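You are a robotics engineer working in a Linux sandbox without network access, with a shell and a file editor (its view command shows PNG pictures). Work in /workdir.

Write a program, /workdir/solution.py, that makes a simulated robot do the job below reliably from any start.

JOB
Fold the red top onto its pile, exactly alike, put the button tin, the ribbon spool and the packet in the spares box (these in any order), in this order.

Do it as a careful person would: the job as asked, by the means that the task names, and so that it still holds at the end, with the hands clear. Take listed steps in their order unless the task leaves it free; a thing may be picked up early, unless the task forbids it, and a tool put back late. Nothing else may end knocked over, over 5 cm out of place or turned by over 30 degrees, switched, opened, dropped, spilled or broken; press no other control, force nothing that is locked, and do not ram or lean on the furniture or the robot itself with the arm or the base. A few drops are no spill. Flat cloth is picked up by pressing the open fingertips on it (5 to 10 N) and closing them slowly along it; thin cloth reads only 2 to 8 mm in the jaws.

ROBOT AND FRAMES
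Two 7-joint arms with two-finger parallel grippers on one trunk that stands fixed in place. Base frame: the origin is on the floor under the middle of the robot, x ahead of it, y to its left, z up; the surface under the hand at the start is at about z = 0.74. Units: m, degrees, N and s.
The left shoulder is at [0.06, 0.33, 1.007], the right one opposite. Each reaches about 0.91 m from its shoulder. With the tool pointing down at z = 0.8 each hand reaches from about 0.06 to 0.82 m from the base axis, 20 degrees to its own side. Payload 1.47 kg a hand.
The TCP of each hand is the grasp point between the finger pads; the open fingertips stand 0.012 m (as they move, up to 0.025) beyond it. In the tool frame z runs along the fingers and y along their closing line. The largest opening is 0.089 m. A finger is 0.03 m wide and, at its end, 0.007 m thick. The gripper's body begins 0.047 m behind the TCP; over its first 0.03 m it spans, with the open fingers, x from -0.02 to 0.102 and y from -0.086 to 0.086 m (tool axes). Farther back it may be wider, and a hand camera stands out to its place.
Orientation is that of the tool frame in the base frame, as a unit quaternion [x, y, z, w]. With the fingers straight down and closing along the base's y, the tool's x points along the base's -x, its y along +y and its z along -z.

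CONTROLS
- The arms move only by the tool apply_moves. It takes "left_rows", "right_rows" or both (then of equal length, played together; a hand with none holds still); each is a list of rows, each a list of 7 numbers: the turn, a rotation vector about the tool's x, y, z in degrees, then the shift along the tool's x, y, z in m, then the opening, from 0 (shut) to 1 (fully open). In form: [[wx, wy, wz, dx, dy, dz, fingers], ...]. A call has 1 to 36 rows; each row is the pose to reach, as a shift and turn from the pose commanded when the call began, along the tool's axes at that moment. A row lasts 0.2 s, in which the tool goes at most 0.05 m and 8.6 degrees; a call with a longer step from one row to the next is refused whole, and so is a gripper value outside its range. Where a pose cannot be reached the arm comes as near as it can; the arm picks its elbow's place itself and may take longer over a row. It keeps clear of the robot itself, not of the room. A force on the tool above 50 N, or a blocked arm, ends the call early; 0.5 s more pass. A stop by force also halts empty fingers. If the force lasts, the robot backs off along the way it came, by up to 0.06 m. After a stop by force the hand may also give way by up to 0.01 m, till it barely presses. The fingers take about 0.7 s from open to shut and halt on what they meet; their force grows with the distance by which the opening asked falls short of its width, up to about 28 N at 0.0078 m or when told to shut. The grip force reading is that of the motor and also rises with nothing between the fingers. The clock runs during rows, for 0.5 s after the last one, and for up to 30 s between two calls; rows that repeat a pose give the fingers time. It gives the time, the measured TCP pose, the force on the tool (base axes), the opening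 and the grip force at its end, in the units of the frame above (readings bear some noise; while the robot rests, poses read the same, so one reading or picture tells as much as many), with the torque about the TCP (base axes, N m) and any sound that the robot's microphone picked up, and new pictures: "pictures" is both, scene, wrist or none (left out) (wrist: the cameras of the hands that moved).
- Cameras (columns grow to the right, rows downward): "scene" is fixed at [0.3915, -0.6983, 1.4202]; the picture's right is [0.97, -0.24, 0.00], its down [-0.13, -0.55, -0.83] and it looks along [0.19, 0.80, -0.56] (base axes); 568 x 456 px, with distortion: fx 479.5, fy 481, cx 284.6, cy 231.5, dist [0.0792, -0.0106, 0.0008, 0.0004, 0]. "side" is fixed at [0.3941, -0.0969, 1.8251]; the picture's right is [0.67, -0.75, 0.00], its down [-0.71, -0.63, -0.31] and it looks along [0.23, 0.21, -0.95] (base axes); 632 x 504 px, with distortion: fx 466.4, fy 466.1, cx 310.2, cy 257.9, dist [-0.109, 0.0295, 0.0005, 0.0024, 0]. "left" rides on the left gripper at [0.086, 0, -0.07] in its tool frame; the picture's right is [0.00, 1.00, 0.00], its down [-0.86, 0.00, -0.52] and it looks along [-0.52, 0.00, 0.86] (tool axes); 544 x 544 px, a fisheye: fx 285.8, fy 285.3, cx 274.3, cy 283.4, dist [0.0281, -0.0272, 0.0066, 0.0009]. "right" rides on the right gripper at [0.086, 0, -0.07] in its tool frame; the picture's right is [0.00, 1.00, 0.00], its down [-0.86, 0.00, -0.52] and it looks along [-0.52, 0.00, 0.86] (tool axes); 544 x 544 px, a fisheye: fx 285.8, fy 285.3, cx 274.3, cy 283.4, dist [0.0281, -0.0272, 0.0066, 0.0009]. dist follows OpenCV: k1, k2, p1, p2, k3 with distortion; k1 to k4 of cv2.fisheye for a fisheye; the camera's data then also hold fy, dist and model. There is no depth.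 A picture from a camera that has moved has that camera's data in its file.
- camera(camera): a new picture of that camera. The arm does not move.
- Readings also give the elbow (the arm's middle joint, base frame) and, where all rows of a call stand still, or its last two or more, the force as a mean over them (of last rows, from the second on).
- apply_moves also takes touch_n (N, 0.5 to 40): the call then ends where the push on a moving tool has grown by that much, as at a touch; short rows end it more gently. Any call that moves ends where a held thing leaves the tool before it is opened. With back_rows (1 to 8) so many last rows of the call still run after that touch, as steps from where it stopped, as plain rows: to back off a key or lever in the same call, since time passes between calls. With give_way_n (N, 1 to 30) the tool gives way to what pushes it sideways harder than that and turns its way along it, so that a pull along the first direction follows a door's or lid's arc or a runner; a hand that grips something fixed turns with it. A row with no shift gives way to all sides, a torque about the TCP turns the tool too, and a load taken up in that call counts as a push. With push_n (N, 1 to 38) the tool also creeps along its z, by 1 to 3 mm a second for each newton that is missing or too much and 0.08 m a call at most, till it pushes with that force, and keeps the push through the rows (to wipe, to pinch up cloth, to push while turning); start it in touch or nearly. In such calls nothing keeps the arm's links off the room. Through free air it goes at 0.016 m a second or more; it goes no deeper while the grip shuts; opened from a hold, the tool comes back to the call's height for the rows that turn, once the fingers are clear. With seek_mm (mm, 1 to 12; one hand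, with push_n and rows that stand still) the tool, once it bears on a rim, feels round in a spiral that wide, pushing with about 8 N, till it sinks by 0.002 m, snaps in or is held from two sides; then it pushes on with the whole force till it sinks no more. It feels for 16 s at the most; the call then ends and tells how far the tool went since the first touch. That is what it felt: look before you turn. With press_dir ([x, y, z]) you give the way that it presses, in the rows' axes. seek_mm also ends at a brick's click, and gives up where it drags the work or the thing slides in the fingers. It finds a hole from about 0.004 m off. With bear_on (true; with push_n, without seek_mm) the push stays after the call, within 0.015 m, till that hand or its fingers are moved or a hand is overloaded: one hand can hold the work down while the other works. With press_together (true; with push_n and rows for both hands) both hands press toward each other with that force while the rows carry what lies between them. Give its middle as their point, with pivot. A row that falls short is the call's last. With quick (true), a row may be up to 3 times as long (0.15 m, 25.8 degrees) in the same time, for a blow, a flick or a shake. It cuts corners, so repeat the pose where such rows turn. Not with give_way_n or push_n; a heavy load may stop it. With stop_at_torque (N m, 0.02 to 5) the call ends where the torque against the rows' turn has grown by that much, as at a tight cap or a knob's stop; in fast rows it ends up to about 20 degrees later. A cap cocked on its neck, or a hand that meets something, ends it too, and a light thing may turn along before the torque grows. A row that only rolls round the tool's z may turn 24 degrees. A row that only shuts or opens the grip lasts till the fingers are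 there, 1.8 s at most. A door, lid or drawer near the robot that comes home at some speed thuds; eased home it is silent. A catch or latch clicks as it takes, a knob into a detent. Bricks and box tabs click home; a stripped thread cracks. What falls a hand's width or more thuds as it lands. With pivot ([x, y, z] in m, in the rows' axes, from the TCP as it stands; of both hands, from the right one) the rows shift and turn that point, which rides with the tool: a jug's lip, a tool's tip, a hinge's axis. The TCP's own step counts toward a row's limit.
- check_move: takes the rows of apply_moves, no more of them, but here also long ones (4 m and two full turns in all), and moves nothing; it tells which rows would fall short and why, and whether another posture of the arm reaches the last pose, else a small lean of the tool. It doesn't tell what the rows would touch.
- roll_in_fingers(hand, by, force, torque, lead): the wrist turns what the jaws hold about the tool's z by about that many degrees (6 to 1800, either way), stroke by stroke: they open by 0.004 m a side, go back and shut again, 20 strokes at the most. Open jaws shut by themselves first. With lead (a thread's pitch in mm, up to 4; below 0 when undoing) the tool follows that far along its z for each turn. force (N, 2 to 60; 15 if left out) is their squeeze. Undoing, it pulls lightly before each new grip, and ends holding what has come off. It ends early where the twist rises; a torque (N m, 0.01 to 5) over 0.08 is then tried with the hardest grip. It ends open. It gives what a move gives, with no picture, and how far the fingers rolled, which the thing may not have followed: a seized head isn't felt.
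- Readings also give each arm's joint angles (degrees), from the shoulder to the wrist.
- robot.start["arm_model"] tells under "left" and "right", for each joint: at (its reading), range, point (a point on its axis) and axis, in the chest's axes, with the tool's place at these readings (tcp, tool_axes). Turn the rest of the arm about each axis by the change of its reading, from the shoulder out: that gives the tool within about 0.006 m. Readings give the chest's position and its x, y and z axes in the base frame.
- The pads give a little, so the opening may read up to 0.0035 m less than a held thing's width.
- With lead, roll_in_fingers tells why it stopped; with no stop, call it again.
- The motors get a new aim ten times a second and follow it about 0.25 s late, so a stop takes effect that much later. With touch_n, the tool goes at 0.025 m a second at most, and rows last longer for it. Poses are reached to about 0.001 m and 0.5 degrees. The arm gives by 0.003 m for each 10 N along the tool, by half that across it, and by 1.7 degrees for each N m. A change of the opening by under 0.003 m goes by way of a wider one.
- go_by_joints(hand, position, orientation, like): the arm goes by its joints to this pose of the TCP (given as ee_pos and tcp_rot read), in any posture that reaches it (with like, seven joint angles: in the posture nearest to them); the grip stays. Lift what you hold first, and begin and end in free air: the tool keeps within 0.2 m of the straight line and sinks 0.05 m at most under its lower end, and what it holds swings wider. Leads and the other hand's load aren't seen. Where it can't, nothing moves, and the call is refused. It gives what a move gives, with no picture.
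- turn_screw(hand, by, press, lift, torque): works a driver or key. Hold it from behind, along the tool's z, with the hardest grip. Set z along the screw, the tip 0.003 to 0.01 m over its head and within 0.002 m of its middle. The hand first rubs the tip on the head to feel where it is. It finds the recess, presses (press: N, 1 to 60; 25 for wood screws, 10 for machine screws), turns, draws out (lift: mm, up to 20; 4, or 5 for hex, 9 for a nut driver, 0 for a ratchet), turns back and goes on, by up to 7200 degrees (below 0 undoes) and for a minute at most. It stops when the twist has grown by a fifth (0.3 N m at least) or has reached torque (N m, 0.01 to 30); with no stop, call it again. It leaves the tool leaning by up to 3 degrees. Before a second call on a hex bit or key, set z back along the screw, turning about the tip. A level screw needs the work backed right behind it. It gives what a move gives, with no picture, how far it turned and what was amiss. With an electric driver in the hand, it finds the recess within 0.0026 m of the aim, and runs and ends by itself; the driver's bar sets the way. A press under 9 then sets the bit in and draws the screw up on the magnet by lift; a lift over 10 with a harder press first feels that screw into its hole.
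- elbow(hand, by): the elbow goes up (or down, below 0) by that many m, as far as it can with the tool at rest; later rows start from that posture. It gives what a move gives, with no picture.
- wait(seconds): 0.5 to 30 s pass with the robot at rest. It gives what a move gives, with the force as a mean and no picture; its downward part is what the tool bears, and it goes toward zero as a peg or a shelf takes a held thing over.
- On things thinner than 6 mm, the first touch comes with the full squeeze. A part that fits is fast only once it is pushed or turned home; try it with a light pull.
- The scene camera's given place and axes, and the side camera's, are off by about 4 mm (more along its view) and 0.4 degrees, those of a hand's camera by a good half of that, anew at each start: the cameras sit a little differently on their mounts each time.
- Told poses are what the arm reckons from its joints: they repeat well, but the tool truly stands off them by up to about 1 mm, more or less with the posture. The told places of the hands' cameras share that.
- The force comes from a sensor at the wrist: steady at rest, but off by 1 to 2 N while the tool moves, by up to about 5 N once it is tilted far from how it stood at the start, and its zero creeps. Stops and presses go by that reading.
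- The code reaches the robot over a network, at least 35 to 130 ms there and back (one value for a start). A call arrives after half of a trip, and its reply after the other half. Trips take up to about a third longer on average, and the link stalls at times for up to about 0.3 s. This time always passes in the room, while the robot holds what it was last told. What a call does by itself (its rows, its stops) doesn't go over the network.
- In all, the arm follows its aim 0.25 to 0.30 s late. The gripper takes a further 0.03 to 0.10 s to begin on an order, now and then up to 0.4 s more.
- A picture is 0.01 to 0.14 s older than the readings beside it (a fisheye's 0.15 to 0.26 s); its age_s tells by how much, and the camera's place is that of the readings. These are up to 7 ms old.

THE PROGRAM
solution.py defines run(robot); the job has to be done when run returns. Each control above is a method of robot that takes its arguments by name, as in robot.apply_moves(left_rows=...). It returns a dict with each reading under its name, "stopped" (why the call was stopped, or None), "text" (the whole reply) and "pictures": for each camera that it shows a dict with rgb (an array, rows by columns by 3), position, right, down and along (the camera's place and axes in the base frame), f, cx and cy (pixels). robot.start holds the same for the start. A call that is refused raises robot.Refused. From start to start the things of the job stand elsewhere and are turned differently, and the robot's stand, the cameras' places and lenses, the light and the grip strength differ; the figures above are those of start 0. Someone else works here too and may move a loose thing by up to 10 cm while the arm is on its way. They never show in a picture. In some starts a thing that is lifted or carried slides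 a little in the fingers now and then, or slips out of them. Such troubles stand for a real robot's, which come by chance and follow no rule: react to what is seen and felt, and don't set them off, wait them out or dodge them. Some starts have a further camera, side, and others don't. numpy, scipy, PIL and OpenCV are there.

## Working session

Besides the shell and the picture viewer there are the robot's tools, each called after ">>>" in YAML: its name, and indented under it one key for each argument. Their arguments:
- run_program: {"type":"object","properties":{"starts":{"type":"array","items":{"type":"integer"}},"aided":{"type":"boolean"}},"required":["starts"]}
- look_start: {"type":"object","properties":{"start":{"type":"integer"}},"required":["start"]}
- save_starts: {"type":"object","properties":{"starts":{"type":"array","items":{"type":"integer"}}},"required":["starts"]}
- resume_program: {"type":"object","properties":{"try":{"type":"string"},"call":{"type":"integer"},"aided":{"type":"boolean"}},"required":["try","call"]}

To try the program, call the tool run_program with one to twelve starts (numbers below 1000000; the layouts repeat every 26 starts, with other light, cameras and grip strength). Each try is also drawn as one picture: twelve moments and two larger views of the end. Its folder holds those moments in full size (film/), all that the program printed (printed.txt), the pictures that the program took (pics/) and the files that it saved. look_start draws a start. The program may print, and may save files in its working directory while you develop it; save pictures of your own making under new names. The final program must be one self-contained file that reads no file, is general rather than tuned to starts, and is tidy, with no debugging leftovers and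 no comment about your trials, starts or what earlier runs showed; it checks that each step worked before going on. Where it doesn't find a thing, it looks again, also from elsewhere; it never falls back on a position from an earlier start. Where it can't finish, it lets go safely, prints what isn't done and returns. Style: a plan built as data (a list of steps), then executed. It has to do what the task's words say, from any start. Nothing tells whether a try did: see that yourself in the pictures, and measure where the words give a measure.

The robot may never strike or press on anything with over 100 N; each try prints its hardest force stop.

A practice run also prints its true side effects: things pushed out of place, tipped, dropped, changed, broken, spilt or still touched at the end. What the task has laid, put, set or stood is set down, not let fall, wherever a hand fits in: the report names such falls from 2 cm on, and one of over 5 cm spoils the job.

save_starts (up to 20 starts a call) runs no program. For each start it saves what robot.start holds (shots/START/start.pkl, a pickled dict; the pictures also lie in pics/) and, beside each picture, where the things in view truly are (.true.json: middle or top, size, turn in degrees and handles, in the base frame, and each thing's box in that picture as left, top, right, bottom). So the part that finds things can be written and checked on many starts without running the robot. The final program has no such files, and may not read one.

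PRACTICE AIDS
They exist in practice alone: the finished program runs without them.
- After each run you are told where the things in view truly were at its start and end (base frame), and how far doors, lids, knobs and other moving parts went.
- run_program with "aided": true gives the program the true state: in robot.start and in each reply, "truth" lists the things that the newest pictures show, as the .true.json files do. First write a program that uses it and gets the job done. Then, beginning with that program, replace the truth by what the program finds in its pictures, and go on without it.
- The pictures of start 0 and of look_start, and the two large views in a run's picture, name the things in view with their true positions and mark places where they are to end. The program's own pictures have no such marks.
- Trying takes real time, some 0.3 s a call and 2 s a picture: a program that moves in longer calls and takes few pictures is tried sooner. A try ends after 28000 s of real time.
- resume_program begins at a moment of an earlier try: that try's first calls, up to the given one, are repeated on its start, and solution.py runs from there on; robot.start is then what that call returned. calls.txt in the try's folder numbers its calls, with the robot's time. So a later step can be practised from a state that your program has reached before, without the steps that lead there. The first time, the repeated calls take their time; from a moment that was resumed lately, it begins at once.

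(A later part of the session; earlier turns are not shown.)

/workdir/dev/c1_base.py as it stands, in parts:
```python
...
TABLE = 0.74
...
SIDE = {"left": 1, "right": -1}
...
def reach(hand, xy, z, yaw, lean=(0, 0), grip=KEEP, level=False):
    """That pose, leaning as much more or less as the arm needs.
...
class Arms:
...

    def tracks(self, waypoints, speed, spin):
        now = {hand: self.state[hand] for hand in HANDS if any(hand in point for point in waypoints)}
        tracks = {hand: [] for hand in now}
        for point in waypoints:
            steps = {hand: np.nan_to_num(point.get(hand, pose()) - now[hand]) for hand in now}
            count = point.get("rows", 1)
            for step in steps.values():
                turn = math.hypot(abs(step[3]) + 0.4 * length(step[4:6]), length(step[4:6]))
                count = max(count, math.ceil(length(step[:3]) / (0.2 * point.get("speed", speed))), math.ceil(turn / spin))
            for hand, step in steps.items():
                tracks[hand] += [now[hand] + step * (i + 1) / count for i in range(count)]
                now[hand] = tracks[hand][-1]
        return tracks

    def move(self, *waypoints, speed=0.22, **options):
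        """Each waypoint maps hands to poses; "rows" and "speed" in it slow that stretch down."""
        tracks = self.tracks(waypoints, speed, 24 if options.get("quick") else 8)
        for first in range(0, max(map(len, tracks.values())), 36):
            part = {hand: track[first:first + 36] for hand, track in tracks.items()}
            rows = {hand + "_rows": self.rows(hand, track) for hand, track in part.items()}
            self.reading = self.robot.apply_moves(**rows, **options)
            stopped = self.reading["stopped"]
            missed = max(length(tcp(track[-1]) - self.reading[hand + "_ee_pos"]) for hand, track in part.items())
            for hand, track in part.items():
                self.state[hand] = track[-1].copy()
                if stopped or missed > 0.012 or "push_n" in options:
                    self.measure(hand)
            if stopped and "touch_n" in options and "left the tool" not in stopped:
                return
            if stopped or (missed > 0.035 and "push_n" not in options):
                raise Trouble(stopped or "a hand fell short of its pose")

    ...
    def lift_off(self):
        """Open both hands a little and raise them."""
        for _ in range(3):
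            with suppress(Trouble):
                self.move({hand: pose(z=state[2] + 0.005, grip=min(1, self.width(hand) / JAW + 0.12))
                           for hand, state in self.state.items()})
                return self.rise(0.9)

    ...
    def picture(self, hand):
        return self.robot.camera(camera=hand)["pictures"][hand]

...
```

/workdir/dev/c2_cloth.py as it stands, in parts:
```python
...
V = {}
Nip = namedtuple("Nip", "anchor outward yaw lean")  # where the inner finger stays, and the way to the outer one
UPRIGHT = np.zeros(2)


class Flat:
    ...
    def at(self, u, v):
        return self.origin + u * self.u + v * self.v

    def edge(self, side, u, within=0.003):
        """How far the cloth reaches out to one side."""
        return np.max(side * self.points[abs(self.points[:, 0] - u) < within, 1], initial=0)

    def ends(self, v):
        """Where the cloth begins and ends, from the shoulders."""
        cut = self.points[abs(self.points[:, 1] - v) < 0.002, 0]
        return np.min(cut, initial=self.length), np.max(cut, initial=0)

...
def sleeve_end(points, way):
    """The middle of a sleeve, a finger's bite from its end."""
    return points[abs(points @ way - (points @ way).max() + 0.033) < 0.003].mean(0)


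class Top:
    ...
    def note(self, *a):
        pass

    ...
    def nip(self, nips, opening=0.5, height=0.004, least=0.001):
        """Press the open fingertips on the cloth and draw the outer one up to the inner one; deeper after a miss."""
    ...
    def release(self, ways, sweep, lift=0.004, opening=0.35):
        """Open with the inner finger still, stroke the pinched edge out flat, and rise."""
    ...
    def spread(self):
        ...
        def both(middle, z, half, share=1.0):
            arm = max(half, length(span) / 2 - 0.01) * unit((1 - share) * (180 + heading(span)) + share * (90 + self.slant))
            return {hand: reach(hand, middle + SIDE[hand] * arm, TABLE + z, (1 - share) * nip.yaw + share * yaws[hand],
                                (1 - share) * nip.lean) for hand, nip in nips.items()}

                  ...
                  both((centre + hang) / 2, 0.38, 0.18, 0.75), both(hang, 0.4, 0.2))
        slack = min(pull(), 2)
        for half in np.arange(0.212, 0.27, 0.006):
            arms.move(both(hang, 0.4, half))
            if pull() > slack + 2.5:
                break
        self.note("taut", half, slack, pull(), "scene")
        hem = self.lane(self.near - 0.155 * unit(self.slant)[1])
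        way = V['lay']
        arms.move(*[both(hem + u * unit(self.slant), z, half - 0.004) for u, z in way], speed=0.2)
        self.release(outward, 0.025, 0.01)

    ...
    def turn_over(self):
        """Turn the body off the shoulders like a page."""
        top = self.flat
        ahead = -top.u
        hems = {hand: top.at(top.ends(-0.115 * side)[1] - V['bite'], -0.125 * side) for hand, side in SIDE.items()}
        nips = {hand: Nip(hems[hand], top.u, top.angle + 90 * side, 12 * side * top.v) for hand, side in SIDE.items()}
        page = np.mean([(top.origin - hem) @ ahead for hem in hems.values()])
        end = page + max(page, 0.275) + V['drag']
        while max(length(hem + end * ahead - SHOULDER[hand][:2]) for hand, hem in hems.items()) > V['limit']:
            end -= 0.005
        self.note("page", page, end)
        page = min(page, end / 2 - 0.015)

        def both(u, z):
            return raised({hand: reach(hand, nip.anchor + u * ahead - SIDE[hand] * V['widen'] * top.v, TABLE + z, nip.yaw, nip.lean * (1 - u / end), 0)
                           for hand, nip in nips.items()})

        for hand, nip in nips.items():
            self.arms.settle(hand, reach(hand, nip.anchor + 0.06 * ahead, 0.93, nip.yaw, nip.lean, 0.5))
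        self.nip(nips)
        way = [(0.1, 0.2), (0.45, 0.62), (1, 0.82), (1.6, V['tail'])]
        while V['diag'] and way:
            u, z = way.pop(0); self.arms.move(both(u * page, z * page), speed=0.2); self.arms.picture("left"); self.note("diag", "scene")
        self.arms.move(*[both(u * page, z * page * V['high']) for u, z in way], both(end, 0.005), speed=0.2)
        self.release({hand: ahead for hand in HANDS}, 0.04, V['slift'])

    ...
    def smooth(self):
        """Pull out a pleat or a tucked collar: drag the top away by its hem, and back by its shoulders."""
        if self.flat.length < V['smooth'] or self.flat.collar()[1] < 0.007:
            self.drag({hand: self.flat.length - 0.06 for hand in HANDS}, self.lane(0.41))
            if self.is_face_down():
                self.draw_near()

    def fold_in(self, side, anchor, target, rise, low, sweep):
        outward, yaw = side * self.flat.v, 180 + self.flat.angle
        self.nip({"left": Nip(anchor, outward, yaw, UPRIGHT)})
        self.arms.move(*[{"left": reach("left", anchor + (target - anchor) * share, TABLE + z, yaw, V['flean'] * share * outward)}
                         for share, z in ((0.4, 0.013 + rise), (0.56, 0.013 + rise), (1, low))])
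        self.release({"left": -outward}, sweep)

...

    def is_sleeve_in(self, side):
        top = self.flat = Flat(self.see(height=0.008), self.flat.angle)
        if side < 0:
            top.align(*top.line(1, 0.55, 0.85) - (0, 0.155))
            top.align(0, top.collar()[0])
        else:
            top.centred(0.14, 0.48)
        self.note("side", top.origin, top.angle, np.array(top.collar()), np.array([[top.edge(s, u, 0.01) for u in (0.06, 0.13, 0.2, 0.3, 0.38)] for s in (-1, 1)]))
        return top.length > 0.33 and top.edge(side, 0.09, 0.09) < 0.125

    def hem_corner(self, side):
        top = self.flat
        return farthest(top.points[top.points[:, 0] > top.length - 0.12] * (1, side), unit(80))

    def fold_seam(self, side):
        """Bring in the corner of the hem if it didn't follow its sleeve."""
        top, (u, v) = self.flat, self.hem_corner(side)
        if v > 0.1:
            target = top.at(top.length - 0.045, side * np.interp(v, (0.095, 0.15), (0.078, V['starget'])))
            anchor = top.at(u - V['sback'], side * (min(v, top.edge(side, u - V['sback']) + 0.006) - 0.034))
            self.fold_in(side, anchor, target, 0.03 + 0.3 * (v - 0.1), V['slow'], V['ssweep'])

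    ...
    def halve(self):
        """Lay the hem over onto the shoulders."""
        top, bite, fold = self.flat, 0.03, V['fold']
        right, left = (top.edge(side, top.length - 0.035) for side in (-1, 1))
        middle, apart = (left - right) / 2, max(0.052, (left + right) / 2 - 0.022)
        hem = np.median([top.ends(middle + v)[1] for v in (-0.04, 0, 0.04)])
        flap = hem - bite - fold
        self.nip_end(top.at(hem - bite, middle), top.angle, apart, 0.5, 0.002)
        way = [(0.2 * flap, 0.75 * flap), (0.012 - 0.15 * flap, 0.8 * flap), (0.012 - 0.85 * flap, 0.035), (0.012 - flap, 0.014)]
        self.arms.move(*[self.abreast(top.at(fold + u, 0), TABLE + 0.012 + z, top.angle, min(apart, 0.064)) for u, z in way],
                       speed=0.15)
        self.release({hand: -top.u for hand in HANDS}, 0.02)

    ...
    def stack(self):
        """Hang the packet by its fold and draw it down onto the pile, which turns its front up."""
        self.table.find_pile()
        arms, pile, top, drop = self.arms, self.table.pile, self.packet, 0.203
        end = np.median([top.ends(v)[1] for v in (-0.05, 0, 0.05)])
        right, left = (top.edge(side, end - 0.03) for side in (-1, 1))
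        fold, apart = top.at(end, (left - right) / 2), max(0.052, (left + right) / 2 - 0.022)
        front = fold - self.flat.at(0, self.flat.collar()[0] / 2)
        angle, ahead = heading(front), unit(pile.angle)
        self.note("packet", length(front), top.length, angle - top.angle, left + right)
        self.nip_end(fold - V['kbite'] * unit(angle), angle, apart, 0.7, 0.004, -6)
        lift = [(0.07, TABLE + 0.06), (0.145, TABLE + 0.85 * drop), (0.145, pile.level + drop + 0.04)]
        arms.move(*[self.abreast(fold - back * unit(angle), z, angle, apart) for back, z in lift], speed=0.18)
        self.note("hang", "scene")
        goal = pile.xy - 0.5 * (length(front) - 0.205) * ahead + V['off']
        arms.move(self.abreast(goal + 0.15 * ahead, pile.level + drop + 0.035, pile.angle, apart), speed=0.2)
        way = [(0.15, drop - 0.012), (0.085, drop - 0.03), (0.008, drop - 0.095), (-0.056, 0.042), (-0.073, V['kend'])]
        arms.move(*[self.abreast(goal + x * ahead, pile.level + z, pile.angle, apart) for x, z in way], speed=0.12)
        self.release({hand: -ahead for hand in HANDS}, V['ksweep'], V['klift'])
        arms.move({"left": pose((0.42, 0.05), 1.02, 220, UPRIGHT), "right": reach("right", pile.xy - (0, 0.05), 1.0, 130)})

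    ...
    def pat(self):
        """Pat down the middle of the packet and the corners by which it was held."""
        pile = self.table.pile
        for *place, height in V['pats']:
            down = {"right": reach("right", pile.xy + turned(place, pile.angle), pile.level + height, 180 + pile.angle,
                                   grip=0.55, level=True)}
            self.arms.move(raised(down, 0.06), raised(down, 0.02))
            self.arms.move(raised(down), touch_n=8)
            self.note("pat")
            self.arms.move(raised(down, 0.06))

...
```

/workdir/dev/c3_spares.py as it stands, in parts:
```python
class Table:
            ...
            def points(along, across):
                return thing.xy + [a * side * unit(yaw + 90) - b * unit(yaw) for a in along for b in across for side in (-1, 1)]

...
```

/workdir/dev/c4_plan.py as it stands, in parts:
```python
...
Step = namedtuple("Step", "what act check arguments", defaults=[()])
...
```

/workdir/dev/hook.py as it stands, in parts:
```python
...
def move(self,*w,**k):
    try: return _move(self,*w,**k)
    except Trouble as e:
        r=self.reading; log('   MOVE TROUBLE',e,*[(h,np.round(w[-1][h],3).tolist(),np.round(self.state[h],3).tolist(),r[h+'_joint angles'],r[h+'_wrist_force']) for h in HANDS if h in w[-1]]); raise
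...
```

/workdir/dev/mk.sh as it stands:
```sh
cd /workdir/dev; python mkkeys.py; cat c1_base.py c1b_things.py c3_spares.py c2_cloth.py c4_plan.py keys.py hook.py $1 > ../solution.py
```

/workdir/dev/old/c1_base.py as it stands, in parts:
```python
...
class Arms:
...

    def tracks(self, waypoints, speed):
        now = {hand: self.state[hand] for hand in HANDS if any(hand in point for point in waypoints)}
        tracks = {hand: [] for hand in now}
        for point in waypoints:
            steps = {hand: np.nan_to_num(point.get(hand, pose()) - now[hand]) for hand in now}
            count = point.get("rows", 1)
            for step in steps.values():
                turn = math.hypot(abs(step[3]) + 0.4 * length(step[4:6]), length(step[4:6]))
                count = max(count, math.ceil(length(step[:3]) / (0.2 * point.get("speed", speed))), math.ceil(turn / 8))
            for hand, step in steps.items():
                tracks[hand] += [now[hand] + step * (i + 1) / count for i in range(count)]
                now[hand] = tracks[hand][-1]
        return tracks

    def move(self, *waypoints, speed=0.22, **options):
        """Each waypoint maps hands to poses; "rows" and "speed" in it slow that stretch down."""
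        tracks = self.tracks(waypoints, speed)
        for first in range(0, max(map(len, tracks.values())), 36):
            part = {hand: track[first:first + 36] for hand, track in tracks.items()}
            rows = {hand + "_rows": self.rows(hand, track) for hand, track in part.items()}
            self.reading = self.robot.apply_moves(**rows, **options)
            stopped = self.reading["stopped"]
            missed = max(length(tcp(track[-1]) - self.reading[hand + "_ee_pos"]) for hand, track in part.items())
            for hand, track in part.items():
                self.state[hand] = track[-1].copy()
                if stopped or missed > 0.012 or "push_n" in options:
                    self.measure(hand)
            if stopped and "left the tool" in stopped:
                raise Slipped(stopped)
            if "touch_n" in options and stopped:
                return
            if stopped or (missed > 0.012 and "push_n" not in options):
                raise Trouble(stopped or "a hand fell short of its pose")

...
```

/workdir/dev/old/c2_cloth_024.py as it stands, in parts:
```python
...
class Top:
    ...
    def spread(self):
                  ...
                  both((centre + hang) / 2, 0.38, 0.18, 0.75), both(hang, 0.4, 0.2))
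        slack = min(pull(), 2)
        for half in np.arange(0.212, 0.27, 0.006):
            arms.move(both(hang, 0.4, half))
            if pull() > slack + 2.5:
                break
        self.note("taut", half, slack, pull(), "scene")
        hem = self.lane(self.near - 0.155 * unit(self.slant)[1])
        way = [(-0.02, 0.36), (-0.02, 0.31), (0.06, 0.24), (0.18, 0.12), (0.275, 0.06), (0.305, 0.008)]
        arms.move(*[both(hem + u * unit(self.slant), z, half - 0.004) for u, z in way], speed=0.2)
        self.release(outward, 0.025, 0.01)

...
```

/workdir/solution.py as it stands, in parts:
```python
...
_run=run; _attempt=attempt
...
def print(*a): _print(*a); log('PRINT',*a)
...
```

```bash
cd /workdir/dev && cat e21.py c4_plan.py hook.py
```

```text
PATS=((0.02,0.001,0.02),(-0.085,0.05,0.022),(-0.085,-0.05,0.022))
L0=[(-0.02, 0.36), (-0.02, 0.31), (0.06, 0.24), (0.18, 0.12), (0.275, 0.06), (0.305, 0.008)]
LA=[(-0.02,0.37),(-0.02,0.345),(0.04,0.295),(0.1,0.22),(0.19,0.12),(0.275,0.06),(0.305,0.008)]
V.update(down=-0.005,starget=0.054,sback=0.033,slow=0.02,ssweep=0.012,fold=0.2,drag=0.045,slift=0.015,limit=0.85,tail=0.55,bite=0.02,flean=38,smooth=0.416,edge=0.089,fsweep=0.02,
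  kbite=0.045,kend=0.028,ksweep=0.022,klift=0.004,off=(0.004,-0.002),pats=PATS,lay=L0,widen=0,diag=0,high=1,mode=0,cbite=0.026,cedge=0.08,cback=0.03,clow=0.016,csweep=0.012,crise=0.8)
VAR={23:dict(lay=LA,mode=1),25:dict(lay=LA,mode=2),35:dict(diag=1,mode=1),44:dict(diag=1,mode=2),46:dict(high=0.85,mode=2,cedge=0.075),39:dict(lay=LA,mode=1,cback=0.06),28:dict(widen=0.008,mode=1,cedge=0.073),
 30:dict(high=0.85,mode=2,cback=0.05),31:dict(lay=LA,mode=2,clow=0.022),40:dict(lay=LA,high=0.85,mode=1,clow=0.022,cbite=0.02),42:dict(mode=1,cback=0.1,cedge=0.084),26:dict(mode=2,widen=0.008)}
_fold=Top.fold_sleeve
def fold_sleeve(self,side):
    top,edge=self.flat,V['edge']
    uc=top.ends(side*0.12)[1]-V['cback']; vc=top.edge(side,uc)-V['cbite']
    corner=(top.at(uc,side*vc),top.at(uc,side*(2*V['cedge']-vc)),V['crise']*(vc-V['cedge']),V['clow'])
    if V['mode']==1: self.fold_in(side,*corner,V['csweep']); self.see(height=0.008)
    if V['mode']<2 or side>0: return _fold(self,side)
    u,v=sleeve_end(top.points[top.points[:,0]<0.26],(0,side))
    F={'left':(top.at(u,v),top.at(u+V['down'],2*side*edge-v),0.9*(abs(v)-edge),0.03+0.005*side),'right':corner}
    outward,yaw=side*top.v,180+top.angle; lean={'left':V['flean'],'right':0}
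    self.arms.move({'left':reach('left',F['left'][0],0.9,yaw,grip=0.5)})
    self.nip({h:Nip(f[0],outward,yaw,UPRIGHT) for h,f in F.items()})
    self.arms.move(*[{h:reach(h,a+(t-a)*share,TABLE+(0.013+rise if share<1 else low),yaw,lean[h]*share*outward) for h,(a,t,rise,low) in F.items()} for share in (0.4,0.56,1)])
    self.release({h:-outward for h in F},0.015)
Top.fold_sleeve=fold_sleeve
def main(robot):
    s=which(robot); V.update(VAR.get(s,dict(mode=2,diag=0))); log(s); _run(robot)


# ---------------------------------------------------------------- the plan

Step = namedtuple("Step", "what act check arguments", defaults=[()])
TRIES = 4


def plan(arms):
    table = Table(arms)
    top = Top(arms, table)
    return [
        Step("find the red top, its pile and the spares", top.survey, top.is_found),
        Step("make room for folding", table.clear, table.is_clear, [top.needs]),
        Step("spread the top out", top.spread, top.is_spread),
        Step("turn it face down", top.turn_over, top.is_face_down),
        Step("draw it near", top.draw_near, top.is_near),
        Step("smooth it", top.smooth, top.is_near),
        Step("fold in the right sleeve", top.fold_sleeve, top.is_sleeve_in, [SIDE["right"]]),
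        Step("fold in the left sleeve", top.fold_sleeve, top.is_sleeve_in, [SIDE["left"]]),
        Step("fold in the right seam", top.fold_seam, top.is_seam_in, [SIDE["right"]]),
        Step("fold in the left seam", top.fold_seam, top.is_seam_in, [SIDE["left"]]),
        Step("fold the top in half", top.halve, top.is_halved),
        Step("lay it on its pile", top.stack, top.is_stacked),
        Step("pat it flat", top.pat, top.is_neat),
        *[Step(f"put the {thing.name} in the spares box", table.put_away, table.is_boxed, [thing]) for thing in table.spares],
    ]


def attempt(arms, step, action):
    """Run a step's action or check; after trouble, let go safely."""
    try:
        return action(*step.arguments)
    except (Trouble, arms.robot.Refused) as trouble:
        print(f"{step.what}: {trouble}")
        arms.let_go()
        return False


def run(robot):
    """Do the steps in order. Where a check fails, go on after the last step whose check still holds."""
    arms = Arms(robot)
    steps = plan(arms)
    tries, done = [0] * len(steps), 0
    while done < len(steps) and tries[done] < TRIES:
        tries[done] += 1
        attempt(arms, steps[done], steps[done].act)
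        done += 1
        while done > 0 and not attempt(arms, steps[done - 1], steps[done - 1].check):
            done -= 1
    arms.let_go()
    print("Not done: " + "; ".join(step.what for step in steps[done:]) if steps[done:] else "All done.")
import time, traceback
def log(*a):
    with open('log.txt','a') as f: _print(*[np.round(v,3).tolist() if isinstance(v,(float,np.ndarray)) else v for v in a],file=f)
class Spy:
    def __init__(s,robot): s.r=robot; s.truth=robot.start.get('truth'); s.start=robot.start; s.Refused=robot.Refused; s.fresh=False; s.t0=time.time(); s.text=''
    def __getattr__(s,name):
        def call(**k):
            r=getattr(s.r,name)(**k)
            if r.get('truth'): s.truth=r['truth']; s.fresh|=name=='camera'
            if name=='apply_moves':
                t=[l for l in r['text'].split('\n') if l.strip() and not l.startswith(('left_','right_','chest','time'))]
                t=' '.join(t)
                if 'reach' in t or 'short' in t or (r['stopped'] and 'as was asked' not in t): log('   TEXT',t[:260],r['left_joint angles'],r['right_joint angles'])
            return r
        return call
def note(self,tag,*a):
    A=self.arms; S=A.robot; r=A.reading
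    for cam in ('scene','side'):
        if any(isinstance(x,str) and x==cam for x in a): S.camera(camera=cam)
    log(f"[{tag}] {r['time']:.0f}/{time.time()-S.t0:.0f}",*[f"{h[0]}:{np.round(A.state[h][:3],3).tolist()} y{A.state[h][3]:.0f} l{np.round(A.state[h][4:6]).astype(int).tolist()} Fz{A.force(h)[2]:.0f} w{A.width(h)*1000:.1f} j{r[h+'_joint angles'][2]:.0f}".replace(', ',',') for h in HANDS if A.width(h)<0.08],*a)
    if S.fresh:
        S.fresh=False; o=[]
        for t in S.truth:
            if isinstance(self,Table):
                for th in [self.box,*self.spares]:
                    if th.name==t['name'] and 'centre' in t and th.xy is not None and getattr(th,'score',None) is not None:
                        o.append(f"{th.name[-4:]} {th.score:.2f} {np.round((th.xy-t['centre'][:2])*1000).astype(int)}"+(f"a{wrap(th.angle-t['yaw'],90):.0f}" if len(th.size)>1 else '')+(f" t{t['tilt']}" if t['tilt'] else '')); th.score=None
            elif t['name']=='red top': log('   top',str(t['own_corners']).replace(' ',''),'neck',t['neck'],'open',t['lies_open'],'z',t['top_z']); tag=='end' and log('   corners',t['corners'],t['centre'])
        if o: log('   ',' | '.join(o))
Top.note=Table.note=note
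def which(robot): return min(KEYS,key=lambda k:np.linalg.norm(np.array(KEYS[k])-robot.start['left_ee_pos']))
_run=run; _attempt=attempt
def attempt(arms,step,action):
    r=_attempt(arms,step,action)
    if action==step.check and not r: log('TROUBLE check failed:',step.what)
    return r
_print=print
def print(*a): _print(*a); log('PRINT',*a)
def run(robot):
    try: main(Spy(robot))
    except Exception: log(traceback.format_exc()[-400:]); print('failed')
_move=Arms.move
def move(self,*w,**k):
    try: return _move(self,*w,**k)
    except Trouble as e:
        r=self.reading; log('   MOVE TROUBLE',e,*[(h,np.round(w[-1][h],3).tolist(),np.round(self.state[h],3).tolist(),r[h+'_joint angles'],r[h+'_wrist_force']) for h in HANDS if h in w[-1]]); raise
Arms.move=move
```

```bash
cd /workdir/dev && cat c1b_things.py c3_spares.py
```

```text
class Thing:
    """A rigid thing, known by its outline and by the looks of bands along it.

    A band is (look, from, to, weight), in metres outward from the outline. A find also has to
    pass proof(), and to lie apart from the thing named by unlike, for which it could be taken.
    """

    def __init__(self, name, size, level, least, *bands, proof=None, unlike=None):
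        self.name, self.size, self.level, self.least, self.bands = name, size, TABLE + level, least, bands
        self.proof, self.unlike = proof, unlike
        self.angles = [0] if len(size) == 1 else range(0, 90, 3) if size[0] == size[1] else range(0, 180, 6)
        self.xy, self.angle = None, 0

    def outside(self, offsets, angle):
        """How far places, given from its middle, lie outside its outline."""
        if len(self.size) == 1:
            return np.linalg.norm(offsets, axis=-1) - self.size[0] / 2
        return (abs(offsets @ np.array([unit(angle), unit(angle + 90)]).T) - np.divide(self.size, 2)).max(-1)

    def spot(self, picture, near=None, within=0.13):
        """Look for it in a picture and note its place; tells whether it was there."""
        step = 0.0025 if near is None else 0.001
        spans = [(0.25, 0.98), (-0.75, 0.5)] if near is None else np.add.outer(near, np.array([-1, 1]) * (within + self.size[0]))
        xy = grid(*spans, step)
        fields = looks(picture, xy, self.level)
        half = round((0.7 * self.size[0] + 0.01) / step) * step
        offsets = grid((-half, half + step / 2), (-half, half + step / 2), step)
        allowed = ndimage.minimum_filter(fields["seen"], round(1.2 * self.size[0] / step))
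        if near is not None:
            allowed &= np.linalg.norm(xy - near, axis=2) < within
        if self.unlike and self.unlike.xy is not None:
            allowed &= np.linalg.norm(xy - self.unlike.xy, axis=2) > 0.022

        def side_fit(distance, way):
            facing = offsets @ way > 0.5 * np.linalg.norm(offsets, axis=2)
            masks = [facing * np.clip(np.minimum(distance - low, high - distance) / step + 0.5, 0, 1)
                     for _, low, high, _ in self.bands]
            return sum(cv2.filter2D(fields[look], -1, np.float32(weight * mask / mask.sum()))
                       for (look, _, _, weight), mask in zip(self.bands, masks))

        def fit(angle):
            distance = self.outside(offsets, angle)
            sides = [side_fit(distance, unit(angle + turn)) for turn in range(0, 360, 90)]
            return allowed * (np.min(sides, axis=0) + np.mean(sides, axis=0)) / 2

        angle = max(self.angles[::2 if near is None else 1], key=lambda angle: fit(angle).max())
        scores = fit(angle)
        self.score = scores.max()
        best = xy.reshape(-1, 2)[scores.argmax()]
        if scores.max() < self.least or (self.proof and not self.proof(picture, best, self.level)):
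            return False
        self.xy = xy[(scores > 0.85 * scores.max()) & (np.linalg.norm(xy - best, axis=2) < 0.02)].mean(0)
        self.angle = angle
        return True


class Pile(Thing):
    """Folded tops, measured by the places that they cover and by those of the topmost print."""

    def __init__(self, patch, level, printed):
        xy, angle, size = rectangle(patch)
        super().__init__("pile", size, level - TABLE, 0)
        self.xy, self.angle, self.patch, self.pattern = xy, angle, patch, printed


def looks(picture, xy, z):
    """How teal, how warm (wood or orange) and how white each place is."""
    red, green, blue = np.moveaxis(cv2.GaussianBlur(tints(picture, xy, z), (0, 0), 0.6) + 1e-3, -1, 0)
    return {"teal": np.clip((0.76 * green - red) / 0.1, 0, 1),
            "warm": np.clip(np.minimum(red / blue - 1.2, 3 * (0.95 - blue / green)) / 0.3, 0, 1),
            "white": np.minimum(red, blue),
            "seen": green > 0.002}


def has_hub(picture, xy, z):
    """Whether a light disc with a dark middle lies at a place."""
    offsets = grid((-0.02, 0.02), (-0.02, 0.02), 0.001)
    radius, light = np.linalg.norm(offsets, axis=2), sample(picture, xy + offsets, z)[..., 1]
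    return light[radius < 0.008].min() < 0.72 * np.percentile(light[abs(radius - 0.016) < 0.002], 15)


def spares():
    spool = Thing("ribbon spool", (0.044,), 0.029, 0.13,
                  ("white", -0.005, 0, 1), ("white", 0, 0.005, -1), ("warm", -0.005, 0, -0.5), proof=has_hub)
    tin = Thing("button tin", (0.04,), 0.018, 0.35, ("teal", -0.01, 0, 1), ("teal", 0, 0.01, -0.5))
    packet = Thing("packet", (0.055, 0.035), 0.025, 0.75,
                   ("warm", -0.004, 0, 0.8), ("warm", -1, -0.006, -1), ("white", -1, -0.006, 0.5), unlike=spool)
    return [spool, tin, packet]


def spares_box():
    return Thing("spares box", (0.14, 0.14), 0.043, 0.5, ("warm", -0.008, 0, 1), ("warm", 0, 0.008, -0.7))


def rectangle(patch):
    """Middle, heading of the long side (the one nearest to ahead) and size of the rectangle around a patch."""
    middle, size, angle = cv2.minAreaRect(patch.astype(np.float32))
    return np.array(middle), wrap(angle + 90 * (size[1] > size[0]), 180), sorted(size, reverse=True)


def squareness(patch):
    return len(patch) * 0.002 ** 2 / np.prod(rectangle(patch)[2])


def level_at(xy, first, second):
    """The height of a patterned surface: the level on which two pictures of it agree best."""
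    places = xy + grid((-0.07, 0.07), (-0.06, 0.06), 0.002)
    return max(np.arange(TABLE, TABLE + 0.16, 0.002), key=lambda z: np.corrcoef(
        [sample(picture, places, z)[..., 1].ravel() for picture in (first, second)])[0, 1])


class Table:
    """What is known of the things on the table, and the handling of the small ones."""

    VIEWS = [("right", (0.6, -0.17)), ("left", (0.6, 0.15)), ("right", (0.6, -0.45)),
             ("right", (0.42, -0.15)), ("left", (0.44, 0.3))]
    PLACES = {"ribbon spool": (0.033, 0.023), "button tin": (-0.034, 0.024), "packet": (0, -0.027)}  # in the box

    def __init__(self, arms):
        self.arms = arms
        self.spares, self.box = spares(), spares_box()
        self.pile = self.overview = None

    def note(self, *a):
        pass

    def views(self):
        return (self.arms.look(hand, xy, 1.1) for hand, xy in self.VIEWS)

    def find(self, *things):
        for picture in self.views():
            things = [thing for thing in things if not thing.spot(picture)]
            self.note("find")
            if not things:
                return picture
        raise Trouble(f"the {things[0].name} isn't in view")

    def view_pile(self, xy):
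        """Measure the red cloth at a place, from beside it and from above."""
        beside = self.arms.look("right", xy + (0.09, 0.03), 1.05)
        above = self.arms.look("right", xy - (0.02, 0), 1.05)
        level = level_at(xy, beside, above)
        patches = red_patches(above, (level + (self.pile.level if self.pile else level)) / 2 - 0.003)
        if not patches:
            raise Trouble("the pile isn't in view")
        patch = min(patches, key=lambda other: length(other.mean(0) - xy))
        return Pile(patch, level, pattern(above, patch, level))

    def find_pile(self):
        """The pile is the square one among the red things."""
        seen = (patch.mean(0) for picture in self.views() for patch in red_patches(picture, TABLE + 0.06)
                if squareness(patch) > 0.77)
        for xy in chain([self.pile.xy] if self.pile else [], seen):
            pile = self.view_pile(xy)
            self.note("pile", pile.xy, pile.angle, np.array(pile.size), pile.level, squareness(pile.patch))
            if squareness(pile.patch) > 0.86 and length(pile.xy - xy) < 0.05:
                self.pile = pile
                return
        raise Trouble("the pile isn't in view")

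    def free_place(self, picture, hand, thing, taken):
        """A bare, even place near a thing that the hand reaches, away from where taken() is true."""
        xy = grid((0.42, 0.86), (self.pile.xy[1] - 0.2, 0.2), 0.004)
        fields = looks(picture, xy, TABLE + 0.01)
        uneven = ndimage.morphological_gradient(fields["white"], 3) > 0.12
        room = 0.004 * ndimage.distance_transform_edt(np.pad(~uneven & fields["seen"], 1))[1:-1, 1:-1]
        for other in [self.box, self.pile, *self.spares]:
            room = np.minimum(room, other.outside(xy - other.xy, other.angle) - 0.05 * (other is self.pile))
        far = np.linalg.norm(xy - SHOULDER[hand][:2], axis=2) - 0.72
        cost = np.linalg.norm(xy - thing.xy, axis=2) - 12 * np.minimum(room, 0.058) + 4 * np.maximum(far, 0) + 9 * taken(xy)
        return xy.reshape(-1, 2)[cost.argmin()]

    def hold_on(self, hand, thing):
        """The turn of the hand that leaves it most room around a thing, and the thing's width that way."""
        easy = heading(thing.xy - SHOULDER[hand][:2]) + 180
        if len(thing.size) == 1:
            holds = [(easy + turn, thing.size[0]) for turn in range(-90, 91, 10)]
        else:
            holds = [(easy + wrap(thing.angle + 90 * turn - easy), thing.size[1 - turn % 2]) for turn in range(4)]

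        def merit(hold):
            yaw, width = hold

            def points(along, across):
                return thing.xy + [a * side * unit(yaw + 90) - b * unit(yaw) for a in along for b in across for side in (-1, 1)]

            fingers = points(width / 2 + np.array([0.004, 0.012, 0.02, 0.028]), (-0.015, 0, 0.015))
            room = min(abs(other.outside(fingers - other.xy, other.angle)).min()
                       for other in [self.box, *self.spares] if other is not thing)
            body = self.pile.outside(points((0, 0.08), (-0.03, 0.04, 0.11)) - self.pile.xy, self.pile.angle).min()
            return 3 * min(room, 0.015) + min(body, 0.02) - width - (abs(yaw - easy) / 300) ** 4

        return max(holds, key=merit)

    def close_look(self, hand, thing, over):
        """Find a thing from just above it, or from beside that if glare hides it."""
        for aside in (0, 0.06, -0.06):
            place = over[:2] + aside * unit(over[3] + 90)
            self.arms.move({hand: reach(hand, place, over[2] + abs(aside) / 2, over[3], over[4:6], over[6])}, {hand: pose()})
            if thing.spot(self.arms.picture(hand), thing.xy, 0.06):
                self.arms.move({hand: over})
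                return
            self.note("gone", thing.name, thing.score)
        raise Trouble(f"the {thing.name} is no longer there")

    def pick(self, hand, thing):
        """Take a thing up; tells the pose in which it was gripped."""
        arms = self.arms
        for _ in range(4):
            expected = thing.xy
            yaw, width = self.hold_on(hand, thing)
            over = reach(hand, thing.xy, TABLE + 0.11, yaw, grip=min(1, (width + 0.026) / JAW))
            arms.move({hand: reach(hand, thing.xy, TABLE + 0.16, yaw)})
            self.close_look(hand, thing, over)
            self.note("over", thing.name, thing.xy - expected)
            if length(thing.xy - expected) < 0.012:
                break
        over[:2], over[2] = thing.xy, TABLE + 0.045
        over[3] += wrap(thing.angle - yaw, 90) * (len(thing.size) > 1)
        arms.move({hand: over})
        ground = arms.touch(hand, TABLE + 0.012, TABLE - 0.012)
        if ground > TABLE + 0.014:
            self.note("landed", ground)
            raise Trouble(f"a finger came down on something beside the {thing.name}")
        over[6] = width / JAW
        over[2] = ground + 0.004 + clearance(over)
        arms.move({hand: pose(z=over[2])}, {hand: pose(grip=over[6] - 0.15), "rows": 4}, {hand: pose(grip=0)})
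        self.note("gripped", ground)
        if not width - 0.022 < arms.width(hand) < width + 0.008:
            raise Trouble(f"the fingers didn't get the {thing.name}")
        return over, over[2] - ground

    def put(self, hand, held, xy, yaw, highest):
        """Carry what is held low over the table and set it down; tells whether it came low enough."""
        arms, (grasp, rise) = self.arms, held
        lean = turned(grasp[4:6], yaw - grasp[3])
        arms.move({hand: pose(z=TABLE + 0.048 + rise)}, {hand: pose(xy, TABLE + 0.056 + rise, yaw, lean)}, speed=0.15)
        self.note("carried")
        if arms.width(hand) < 0.012:
            raise Trouble("the hand is empty")
        arms.touch(hand, TABLE + 0.02 + rise, TABLE - 0.006 + rise)
        self.note("down", arms.state[hand][2] - rise)
        if arms.state[hand][2] - rise > highest:
            return False
        arms.move({hand: pose(z=arms.state[hand][2] + 0.001, grip=(arms.width(hand) + 0.011) / JAW), "rows": 2},
                  {hand: pose(), "rows": 3}, {hand: pose(z=TABLE + 0.07), "speed": 0.1})
        return True

    def carry(self, hand, thing, xy, angle=None):
        held = self.pick(hand, thing)
        yaw = held[0][3]
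        if angle is not None:
            yaw = 180 + angle + wrap(yaw - thing.angle, 180) * (len(thing.size) > 1)
        if not self.put(hand, held, xy, yaw, TABLE + 0.028):
            self.put(hand, held, held[0][:2], held[0][3], math.inf)
            raise Trouble(f"the place for the {thing.name} wasn't free")
        thing.xy = xy

    def find_all(self):
        self.overview = self.find(self.box, *self.spares)
        return True

    def is_clear(self, taken):
        return self.find_all() and not any(taken(thing.xy) for thing in self.spares)

    def clear(self, taken):
        """Move the spares aside that lie where taken() is true."""
        in_the_way = [thing for thing in self.spares if taken(thing.xy)]
        for thing in sorted(in_the_way, key=lambda thing: length(thing.xy - SHOULDER["right"][:2])):
            far = {hand: length(thing.xy - SHOULDER[hand][:2]) for hand in HANDS}
            hand = "left" if far["right"] > max(0.79, far["left"]) else "right"
            self.carry(hand, thing, self.free_place(self.overview, hand, thing, lambda xy: taken(xy, 0.025)))

    def is_boxed(self, thing):
        """Look into the box: tells whether the thing lies in it."""
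        for _ in range(2):
            picture = self.arms.look("right", self.box.xy - (0.08, 0), 1.0)
            if self.box.spot(picture, self.box.xy, 0.05):
                seen = [spare for spare in self.spares if spare.spot(picture)]
                self.note("box")
                if thing not in seen:
                    self.find(thing)
                return self.box.outside(thing.xy - self.box.xy, self.box.angle) < -0.016
            self.find(self.box)
        raise Trouble("the spares box isn't in view")

    def put_away(self, thing):
        """Set a thing down at its place in the box, or across from that if it is taken."""
        if not self.is_boxed(thing):
            angle = wrap(self.box.angle, 90)
            places = [self.box.xy + turned(np.multiply(self.PLACES[thing.name], mirror), angle)
                      for mirror in product((1, -1), repeat=2)]
            others = [other for other in self.spares if other is not thing]
            self.carry("right", thing, max(places, key=lambda xy: min(0.05, *(length(xy - other.xy) for other in others))), angle)
```

```bash
cd /workdir/dev && mkdir -p old/v26 && cp c*.py e21.py hook.py old/v26/ && python - <<'EOF'
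import re
s=open('c2_cloth.py').read()
def rep(a,b,n=1):
    global s
    assert s.count(a)>=1,a
    s=s.replace(a,b)
rep('V = {}\n','')
rep('''UPRIGHT = np.zeros(2)
''','''Flap = namedtuple("Flap", "anchor target peak low")  # where an edge is taken and laid; its height on the way and there
UPRIGHT = np.zeros(2)
''')
rep("way = V['lay']","way = [(-0.02, 0.36), (-0.02, 0.31), (0.06, 0.24), (0.18, 0.12), (0.275, 0.06), (0.305, 0.008)]")
rep("V['bite']","0.02"); rep("V['drag']","0.045"); rep("V['limit']","0.85")
rep(" - SIDE[hand] * V['widen'] * top.v",""); rep("V['tail']","0.55")
rep('''        while V['diag'] and way:
            u, z = way.pop(0); self.arms.move(both(u * page, z * page), speed=0.2); self.arms.picture("left"); self.note("diag", "scene")
''','')
rep(" * V['high']",""); rep("V['slift']","0.015"); rep("V['smooth']","0.416")
a=s.index("    def fold_in("); b=s.index("    def is_sleeve_in(")
s=s[:a]+'''    def fold_in(self, side, flaps, sweep):
        """Turn one side of the top inward, by the flap given for each hand."""
        outward, yaw, lean = side * self.flat.v, 180 + self.flat.angle, {"left": 38, "right": 0}

        def over(share):
            return {hand: reach(hand, flap.anchor + share * (flap.target - flap.anchor),
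                                TABLE + (flap.peak if share < 1 else flap.low), yaw, share * lean[hand] * outward)
                    for hand, flap in flaps.items()}

        self.arms.move({"left": reach("left", flaps["left"].anchor, 0.9, yaw, grip=0.5)})
        self.nip({hand: Nip(flap.anchor, outward, yaw, UPRIGHT) for hand, flap in flaps.items()})
        self.arms.move(over(0.4), over(0.56), over(1))
        self.release({hand: -outward for hand in flaps}, sweep)

    def sleeve(self, side, crease=0.089):
        top = self.flat
        u, v = sleeve_end(top.points[top.points[:, 0] < 0.26] * (1, side), (0, 1))
        return Flap(top.at(u, side * v), top.at(u - 0.005, side * (2 * crease - v)),
                    0.013 + 0.9 * (v - crease), 0.03 + 0.005 * side)

    def hem(self, side, crease=0.08):
        top = self.flat
        u = top.ends(0.12 * side)[1] - 0.03
        v = top.edge(side, u) - 0.026
        return Flap(top.at(u, side * v), top.at(u, side * (2 * crease - v)), 0.013 + 0.8 * (v - crease), 0.018)

    def fold_side(self, side):
        """Lay a sleeve across the back; on its own side, the right hand brings the corner of the hem along."""
        if side == SIDE["right"] and self.hem_corner(side)[1] > 0.125:
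            self.fold_in(side, {"left": self.sleeve(side), "right": self.hem(side)}, 0.015)
        else:
            self.fold_in(side, {"left": self.sleeve(side)}, 0.02)

'''+s[b:]
rep("V['starget']","0.054"); rep("V['sback']","0.033")
rep("self.fold_in(side, anchor, target, 0.03 + 0.3 * (v - 0.1), V['slow'], V['ssweep'])",'self.fold_in(side, {"left": Flap(anchor, target, 0.013 + 0.3 * v, 0.02)}, 0.012)')
rep("V['fold']","0.2"); rep("V['kbite']","0.045"); rep("V['kend']","0.028")
rep(", V['ksweep'], V['klift'])",", 0.022)"); rep("V['off']","(0.004, -0.002)")
rep("V['pats']","[(0.02, 0, 0.02), (-0.085, 0.05, 0.022), (-0.085, -0.05, 0.022)]")
assert "V[" not in s
open('c2_cloth.py','w').write(s)

s=open('c4_plan.py').read()
rep('Step("fold in the right sleeve", top.fold_sleeve','Step("fold in the right side", top.fold_side')
rep('Step("fold in the left sleeve", top.fold_sleeve','Step("fold in the left side", top.fold_side')
open('c4_plan.py','w').write(s)
EOF
cat fake.py dry.sh show.py fin.py dg.sh t_on.py
```

```text
"""dry run: kinematics-free fake robot replaying stored pictures, to catch python errors"""
import sys,numpy as np,geo,copy,os
from scipy.spatial.transform import Rotation as R
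class Fake:
    class Refused(Exception): pass
    def __init__(s,st,pics):
        s.start=geo.start(st); s.r={k:v for k,v in s.start.items() if k not in('pictures','truth')}; s.r.update(stopped=None,text=''); s.pics=pics[1:]; s.right=pics[0]; s.thick=0.0045; s.yaw={}
    def fix(s,h):
        sg=1 if h=='left' else -1; p=np.array(s.r[h+'_ee_pos']); x=R.from_quat(s.r[h+'_tcp_rot']).apply([1,0,0])
        j=sg*((np.degrees(np.arctan2(x[1],x[0])-np.arctan2(p[1]-0.33*sg,p[0]-0.06))+180)%360-180)
        if abs(j)>165: print('wrist limit',h,round(j),s.r['time'])
        s.r[h+'_joint angles']=[0]*6+[j]
    def go_by_joints(s,hand,position,orientation,like=None):
        s.r[hand+'_ee_pos']=position; s.r[hand+'_tcp_rot']=orientation; s.fix(hand); s.r['time']+=3; return dict(s.r)
    def apply_moves(s,left_rows=None,right_rows=None,**k):
        if 'touch_n' in k: s.thick=0.038
        if 'push_n' in k: s.thick=0.0045
        for h,rows in(('left',left_rows),('right',right_rows)):
            if not rows: continue
            a=np.vstack([np.zeros(7),rows]); assert not np.isnan(a).any()
            assert np.linalg.norm(np.diff(a[:,3:6],axis=0),axis=1).max()<=0.05*(3 if k.get("quick") else 1)
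            Q=R.from_rotvec(a[:,:3],degrees=True); assert np.degrees((Q[:-1].inv()*Q[1:]).magnitude()).max()<=8.6*(3 if k.get("quick") else 1)
            r=R.from_quat(s.r[h+'_tcp_rot']); s.r[h+'_ee_pos']=(s.r[h+'_ee_pos']+r.apply(a[-1,3:6])).tolist(); s.r[h+'_tcp_rot']=(r*Q[-1]).as_quat().tolist()
            s.r[h+'_gripper_width']=max(s.thick,a[-1,6]*0.089); s.fix(h); n=len(rows)
        s.r['time']+=0.2*n+0.6; return dict(s.r)
    def camera(s,camera):
        f=s.pics.pop(0) if camera=='left' and len(s.pics)>1 else s.pics[0]
        if camera=='right': f=s.right
        return {'pictures':{camera:geo.load(f)}}
if __name__=='__main__':
    G={}; exec(open('../solution.py').read(),G)
    if os.path.exists('log.txt'): os.remove('log.txt')
    if os.environ.get('NOSP'): G['Table'].put_away=G['Table'].clear=G['Table'].is_clear=G['Table'].find_all=G['Table'].is_boxed=lambda s,*n:True; G['level_at']=lambda *a,L=[0.802,0.802]:L.pop(0) if L else 0.838
    G['run'](Fake(int(sys.argv[1]),sys.argv[2:])); print(open('log.txt').read())
cd /workdir/dev; P=../runs/023_start45/pics; NOSP=1 python fake.py 45 $P/010_right.png $(for i in 005 015 032 044 052 052 052 062 071 080 089 100; do echo $P/${i}_left.png; done) | tail -${1:-6} | cut -c1-200
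"""show.py RUN idx [starts]: a.png = cloth stages (chosen indices of the looks after the first lay; E = on the pile; S = from the scene camera)"""
import sys,glob,re,subprocess,os
from geo import *; from mont import mont; from fin import fin,br,PILES
run=sys.argv[1]; D=sorted(glob.glob(f'/workdir/runs/{run}_start*'),key=lambda d:int(re.search(r'start(\d+)',d).group(1)))
if len(sys.argv)>3: D=[d for d in D if d.split('start')[1] in sys.argv[3].split(',')]
idx=sys.argv[2].split(','); A=[];L=[]; w=int(os.environ.get('W',300)); res=0.6/w
pos=lambda f:np.array(json.load(open(f[:-3]+'json'))['position'])
for d in D:
    s=int(re.search(r'start(\d+)',d).group(1)); P=PILES[s%26]
    r=[f for f in sorted(glob.glob(d+'/pics/*_right.png'))[1:] if np.linalg.norm(pos(f)[:2]-(P[0]+0.066,P[1]))<0.05 and abs(pos(f)[2]-1.144)<0.01]
    l=[f for f in sorted(glob.glob(d+'/pics/*_left.png'))[1:] if pos(f)[2]>1.21][2:]; l=[f for i,f in enumerate(l) if i==0 or int(f[-12:-9])>int(l[i-1][-12:-9])+1]
    for i in idx:
        im,lab=np.zeros((w,w,3),np.uint8),''
        if i=='E':
            if len(r)>1 or (r and os.environ.get('R')): im=fin(r[-1],z=0.828,half=0.16); lab=r[-1][-13:-10]
        elif i=='S':
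            f=sorted(glob.glob(d+'/pics/*_scene.png'))[-1]; p=load(f); c=project(p,[*P[:2],0.8]); n=int(p['f']*0.36/np.linalg.norm(p['position']-[*P[:2],0.8]))
            im=br(cv2.getRectSubPix(p['rgb'],(n,n),tuple(map(float,c)))[...,::-1])
        elif -len(l)<=int(i)<len(l):
            p=load(l[int(i)]); y=p['position'][1]; X0=0.28 if p['position'][0]>0.65 else 0.16
            im=grid(br(ortho(p,z=0.745,x0=X0,x1=X0+0.6,y0=y-0.3,y1=y+0.3,res=res)[...,::-1]),X0+0.6,y+0.3,res); lab=l[int(i)][-12:-9]
        A.append(im); L.append(f'{s} {lab}')
mont(A,'/workdir/dev/'+os.environ.get('O','a')+'.png',max(1,(1800//w)//len(idx))*len(idx),w,L)
import sys,re
from geo import *; from mont import mont
exec(open('/workdir/dev/piles.py').read())
def br(im): return (255*np.clip(im/np.percentile(im,90)*0.85,0,1)**0.7).astype(np.uint8)
def fin(f,z=0.822,n=400,half=0.18):
    s=int(re.search(r'start(\d+)',f).group(1))%26; x,y,a=PILES[s][:3]; res=2*half/n
    im=np.ascontiguousarray(br(ortho(load(f),z=z,x0=x-half,x1=x+half,y0=y-half,y1=y+half,res=res)[...,::-1]))
    a=np.radians(a+90); u=np.array([np.cos(a),np.sin(a)]); v=np.array([-u[1],u[0]])
    for m,c in ((0,(0,255,0)),(0.015,(0,255,255))):
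        P=np.array([(0.1145+m)*i*u+(0.0945+m)*j*v for i,j in((1,1),(1,-1),(-1,-1),(-1,1))])
        cv2.polylines(im,[np.int32(np.c_[(half-P[:,1])/res,(half-P[:,0])/res])],True,c,1)
    return im
if __name__=='__main__':
    fs=sys.argv[2:]
    mont([fin(f) for f in fs],'/workdir/dev/b.png',int(sys.argv[1]),400,[f.split('/')[-3]+' '+f.split('/')[-1][:3] for f in fs])
python dig.py $1 | sed 's/pz[0-9]* //g; s/!! *TEXT[^!|]*/T /g; s/!! *MOVE[^!|]*/M /g; s/!! PRINT[^!|]*//g; s/!! TROUBLE check failed:/!!/g' | cut -c1-420
import sys,re
from geo import *
G={}; exec(open('c1_base.py').read()+open('c1b_things.py').read(),G); globals().update({k:v for k,v in G.items() if k not in('project',)})
exec(open('piles.py').read())
pos=lambda f:np.array(json.load(open(f[:-3]+'json'))['position'])
for d in sorted(glob.glob(f'/workdir/runs/{sys.argv[1]}_start*')):
    s=int(re.search(r'start(\d+)',d).group(1)); P=PILES[s%26]; R=sorted(glob.glob(d+'/pics/*_right.png'))[1:]
    o=[s,'first',[(round(len(q)*4e-6,3),round(squareness(q),2)) for q in red_patches(load(R[0]),0.8)]]
    r=[f for f in R if np.linalg.norm(pos(f)[:2]-(P[0]+0.066,P[1]))<0.05 and abs(pos(f)[2]-1.144)<0.01]
    for f,z in zip((r[0],r[-1])[:len(r)],(0.8,0.822)):
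        p=load(f); q=min(red_patches(p,z),key=lambda q:length(q.mean(0)-P[:2])); zz=z+(0.003 if z==0.8 else 0.02)
        pr=pattern(p,q[np.linalg.norm(q-q.mean(0),axis=1)<0.085],zz); w,V=np.linalg.eigh(np.cov(pr.T)); a=P[2]+90
        u,v=(q-P[:2])@unit(a),(q-P[:2])@unit(a+90)
        cuts=np.linspace(-0.085,0.06,12); sl=np.polyfit(cuts,[(v[abs(u-c)<0.003].max()+v[abs(u-c)<0.003].min())/2 for c in cuts],1)[0]
        o+=['| sq%.2f'%squareness(q),'ext',np.round(1000*np.array([u.min(),u.max(),v.min(),v.max()])).astype(int),'sl%.1f'%np.degrees(sl),'print',np.round(1000*np.array([(pr.mean(0)-P[:2])@unit(a),(pr.mean(0)-P[:2])@unit(a+90)])).astype(int),'%.1f'%wrap(heading(V[:,1])-a,180),len(pr)]
    print(*[str(x).replace('np.float64','') for x in o])
```

```bash
cd /workdir/dev && python - <<'EOF'
def edit(f,*pairs):
    s=open(f).read()
    for a,b in pairs:
        assert a in s,(f,a)
        s=s.replace(a,b)
    open(f,'w').write(s)
edit('c1_base.py',("def tracks(self, waypoints, speed, spin):","def tracks(self, waypoints, speed):"),("math.ceil(turn / spin)","math.ceil(turn / 8)"),
 ('self.tracks(waypoints, speed, 24 if options.get("quick") else 8)','self.tracks(waypoints, speed)'),
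 ("with suppress(Trouble):","with suppress(Trouble, self.robot.Refused):"))
edit('c2_cloth.py',("is_sleeve_in","is_side_in"))
edit('c4_plan.py',("is_sleeve_in","is_side_in"),("except (Trouble, arms.robot.Refused) as trouble:","except (Trouble, arms.robot.Refused, ValueError, IndexError) as trouble:"))
EOF
cat > final.py <<'EOF'
import re,ast,sys
s=''.join(open('/workdir/dev/'+f).read() for f in ('c1_base.py','c1b_things.py','c3_spares.py','c2_cloth.py','c4_plan.py'))
s=s.replace("    def note(self, *a):\n        pass\n\n","")
s=''.join(l for l in s.splitlines(True) if not re.match(r'\s*(self\.note\(|self\.score =)',l))
assert 'note(' not in s and 'V[' not in s and '.score' not in s
ast.parse(s)
open('/workdir/solution.py','w').write(s)
print(len(s.splitlines()),'lines; longest',max(map(len,s.splitlines())))
EOF
sed -i "s/; print(open('log.txt').read())/; os.path.exists('log.txt') and print(open('log.txt').read())/" fake.py
cat > e22.py <<'EOF'
def main(robot): _run(robot)
EOF
python final.py && sh dry.sh 10
```

```text
993 lines; longest 130
wrist limit right 174 54.59999999999999
wrist limit right 171 56.79999999999999
wrist limit right 173 170.6
wrist limit right 177 174.6
wrist limit right 177 176.6
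wrist limit right 168 194.20000000000002
All done.
```

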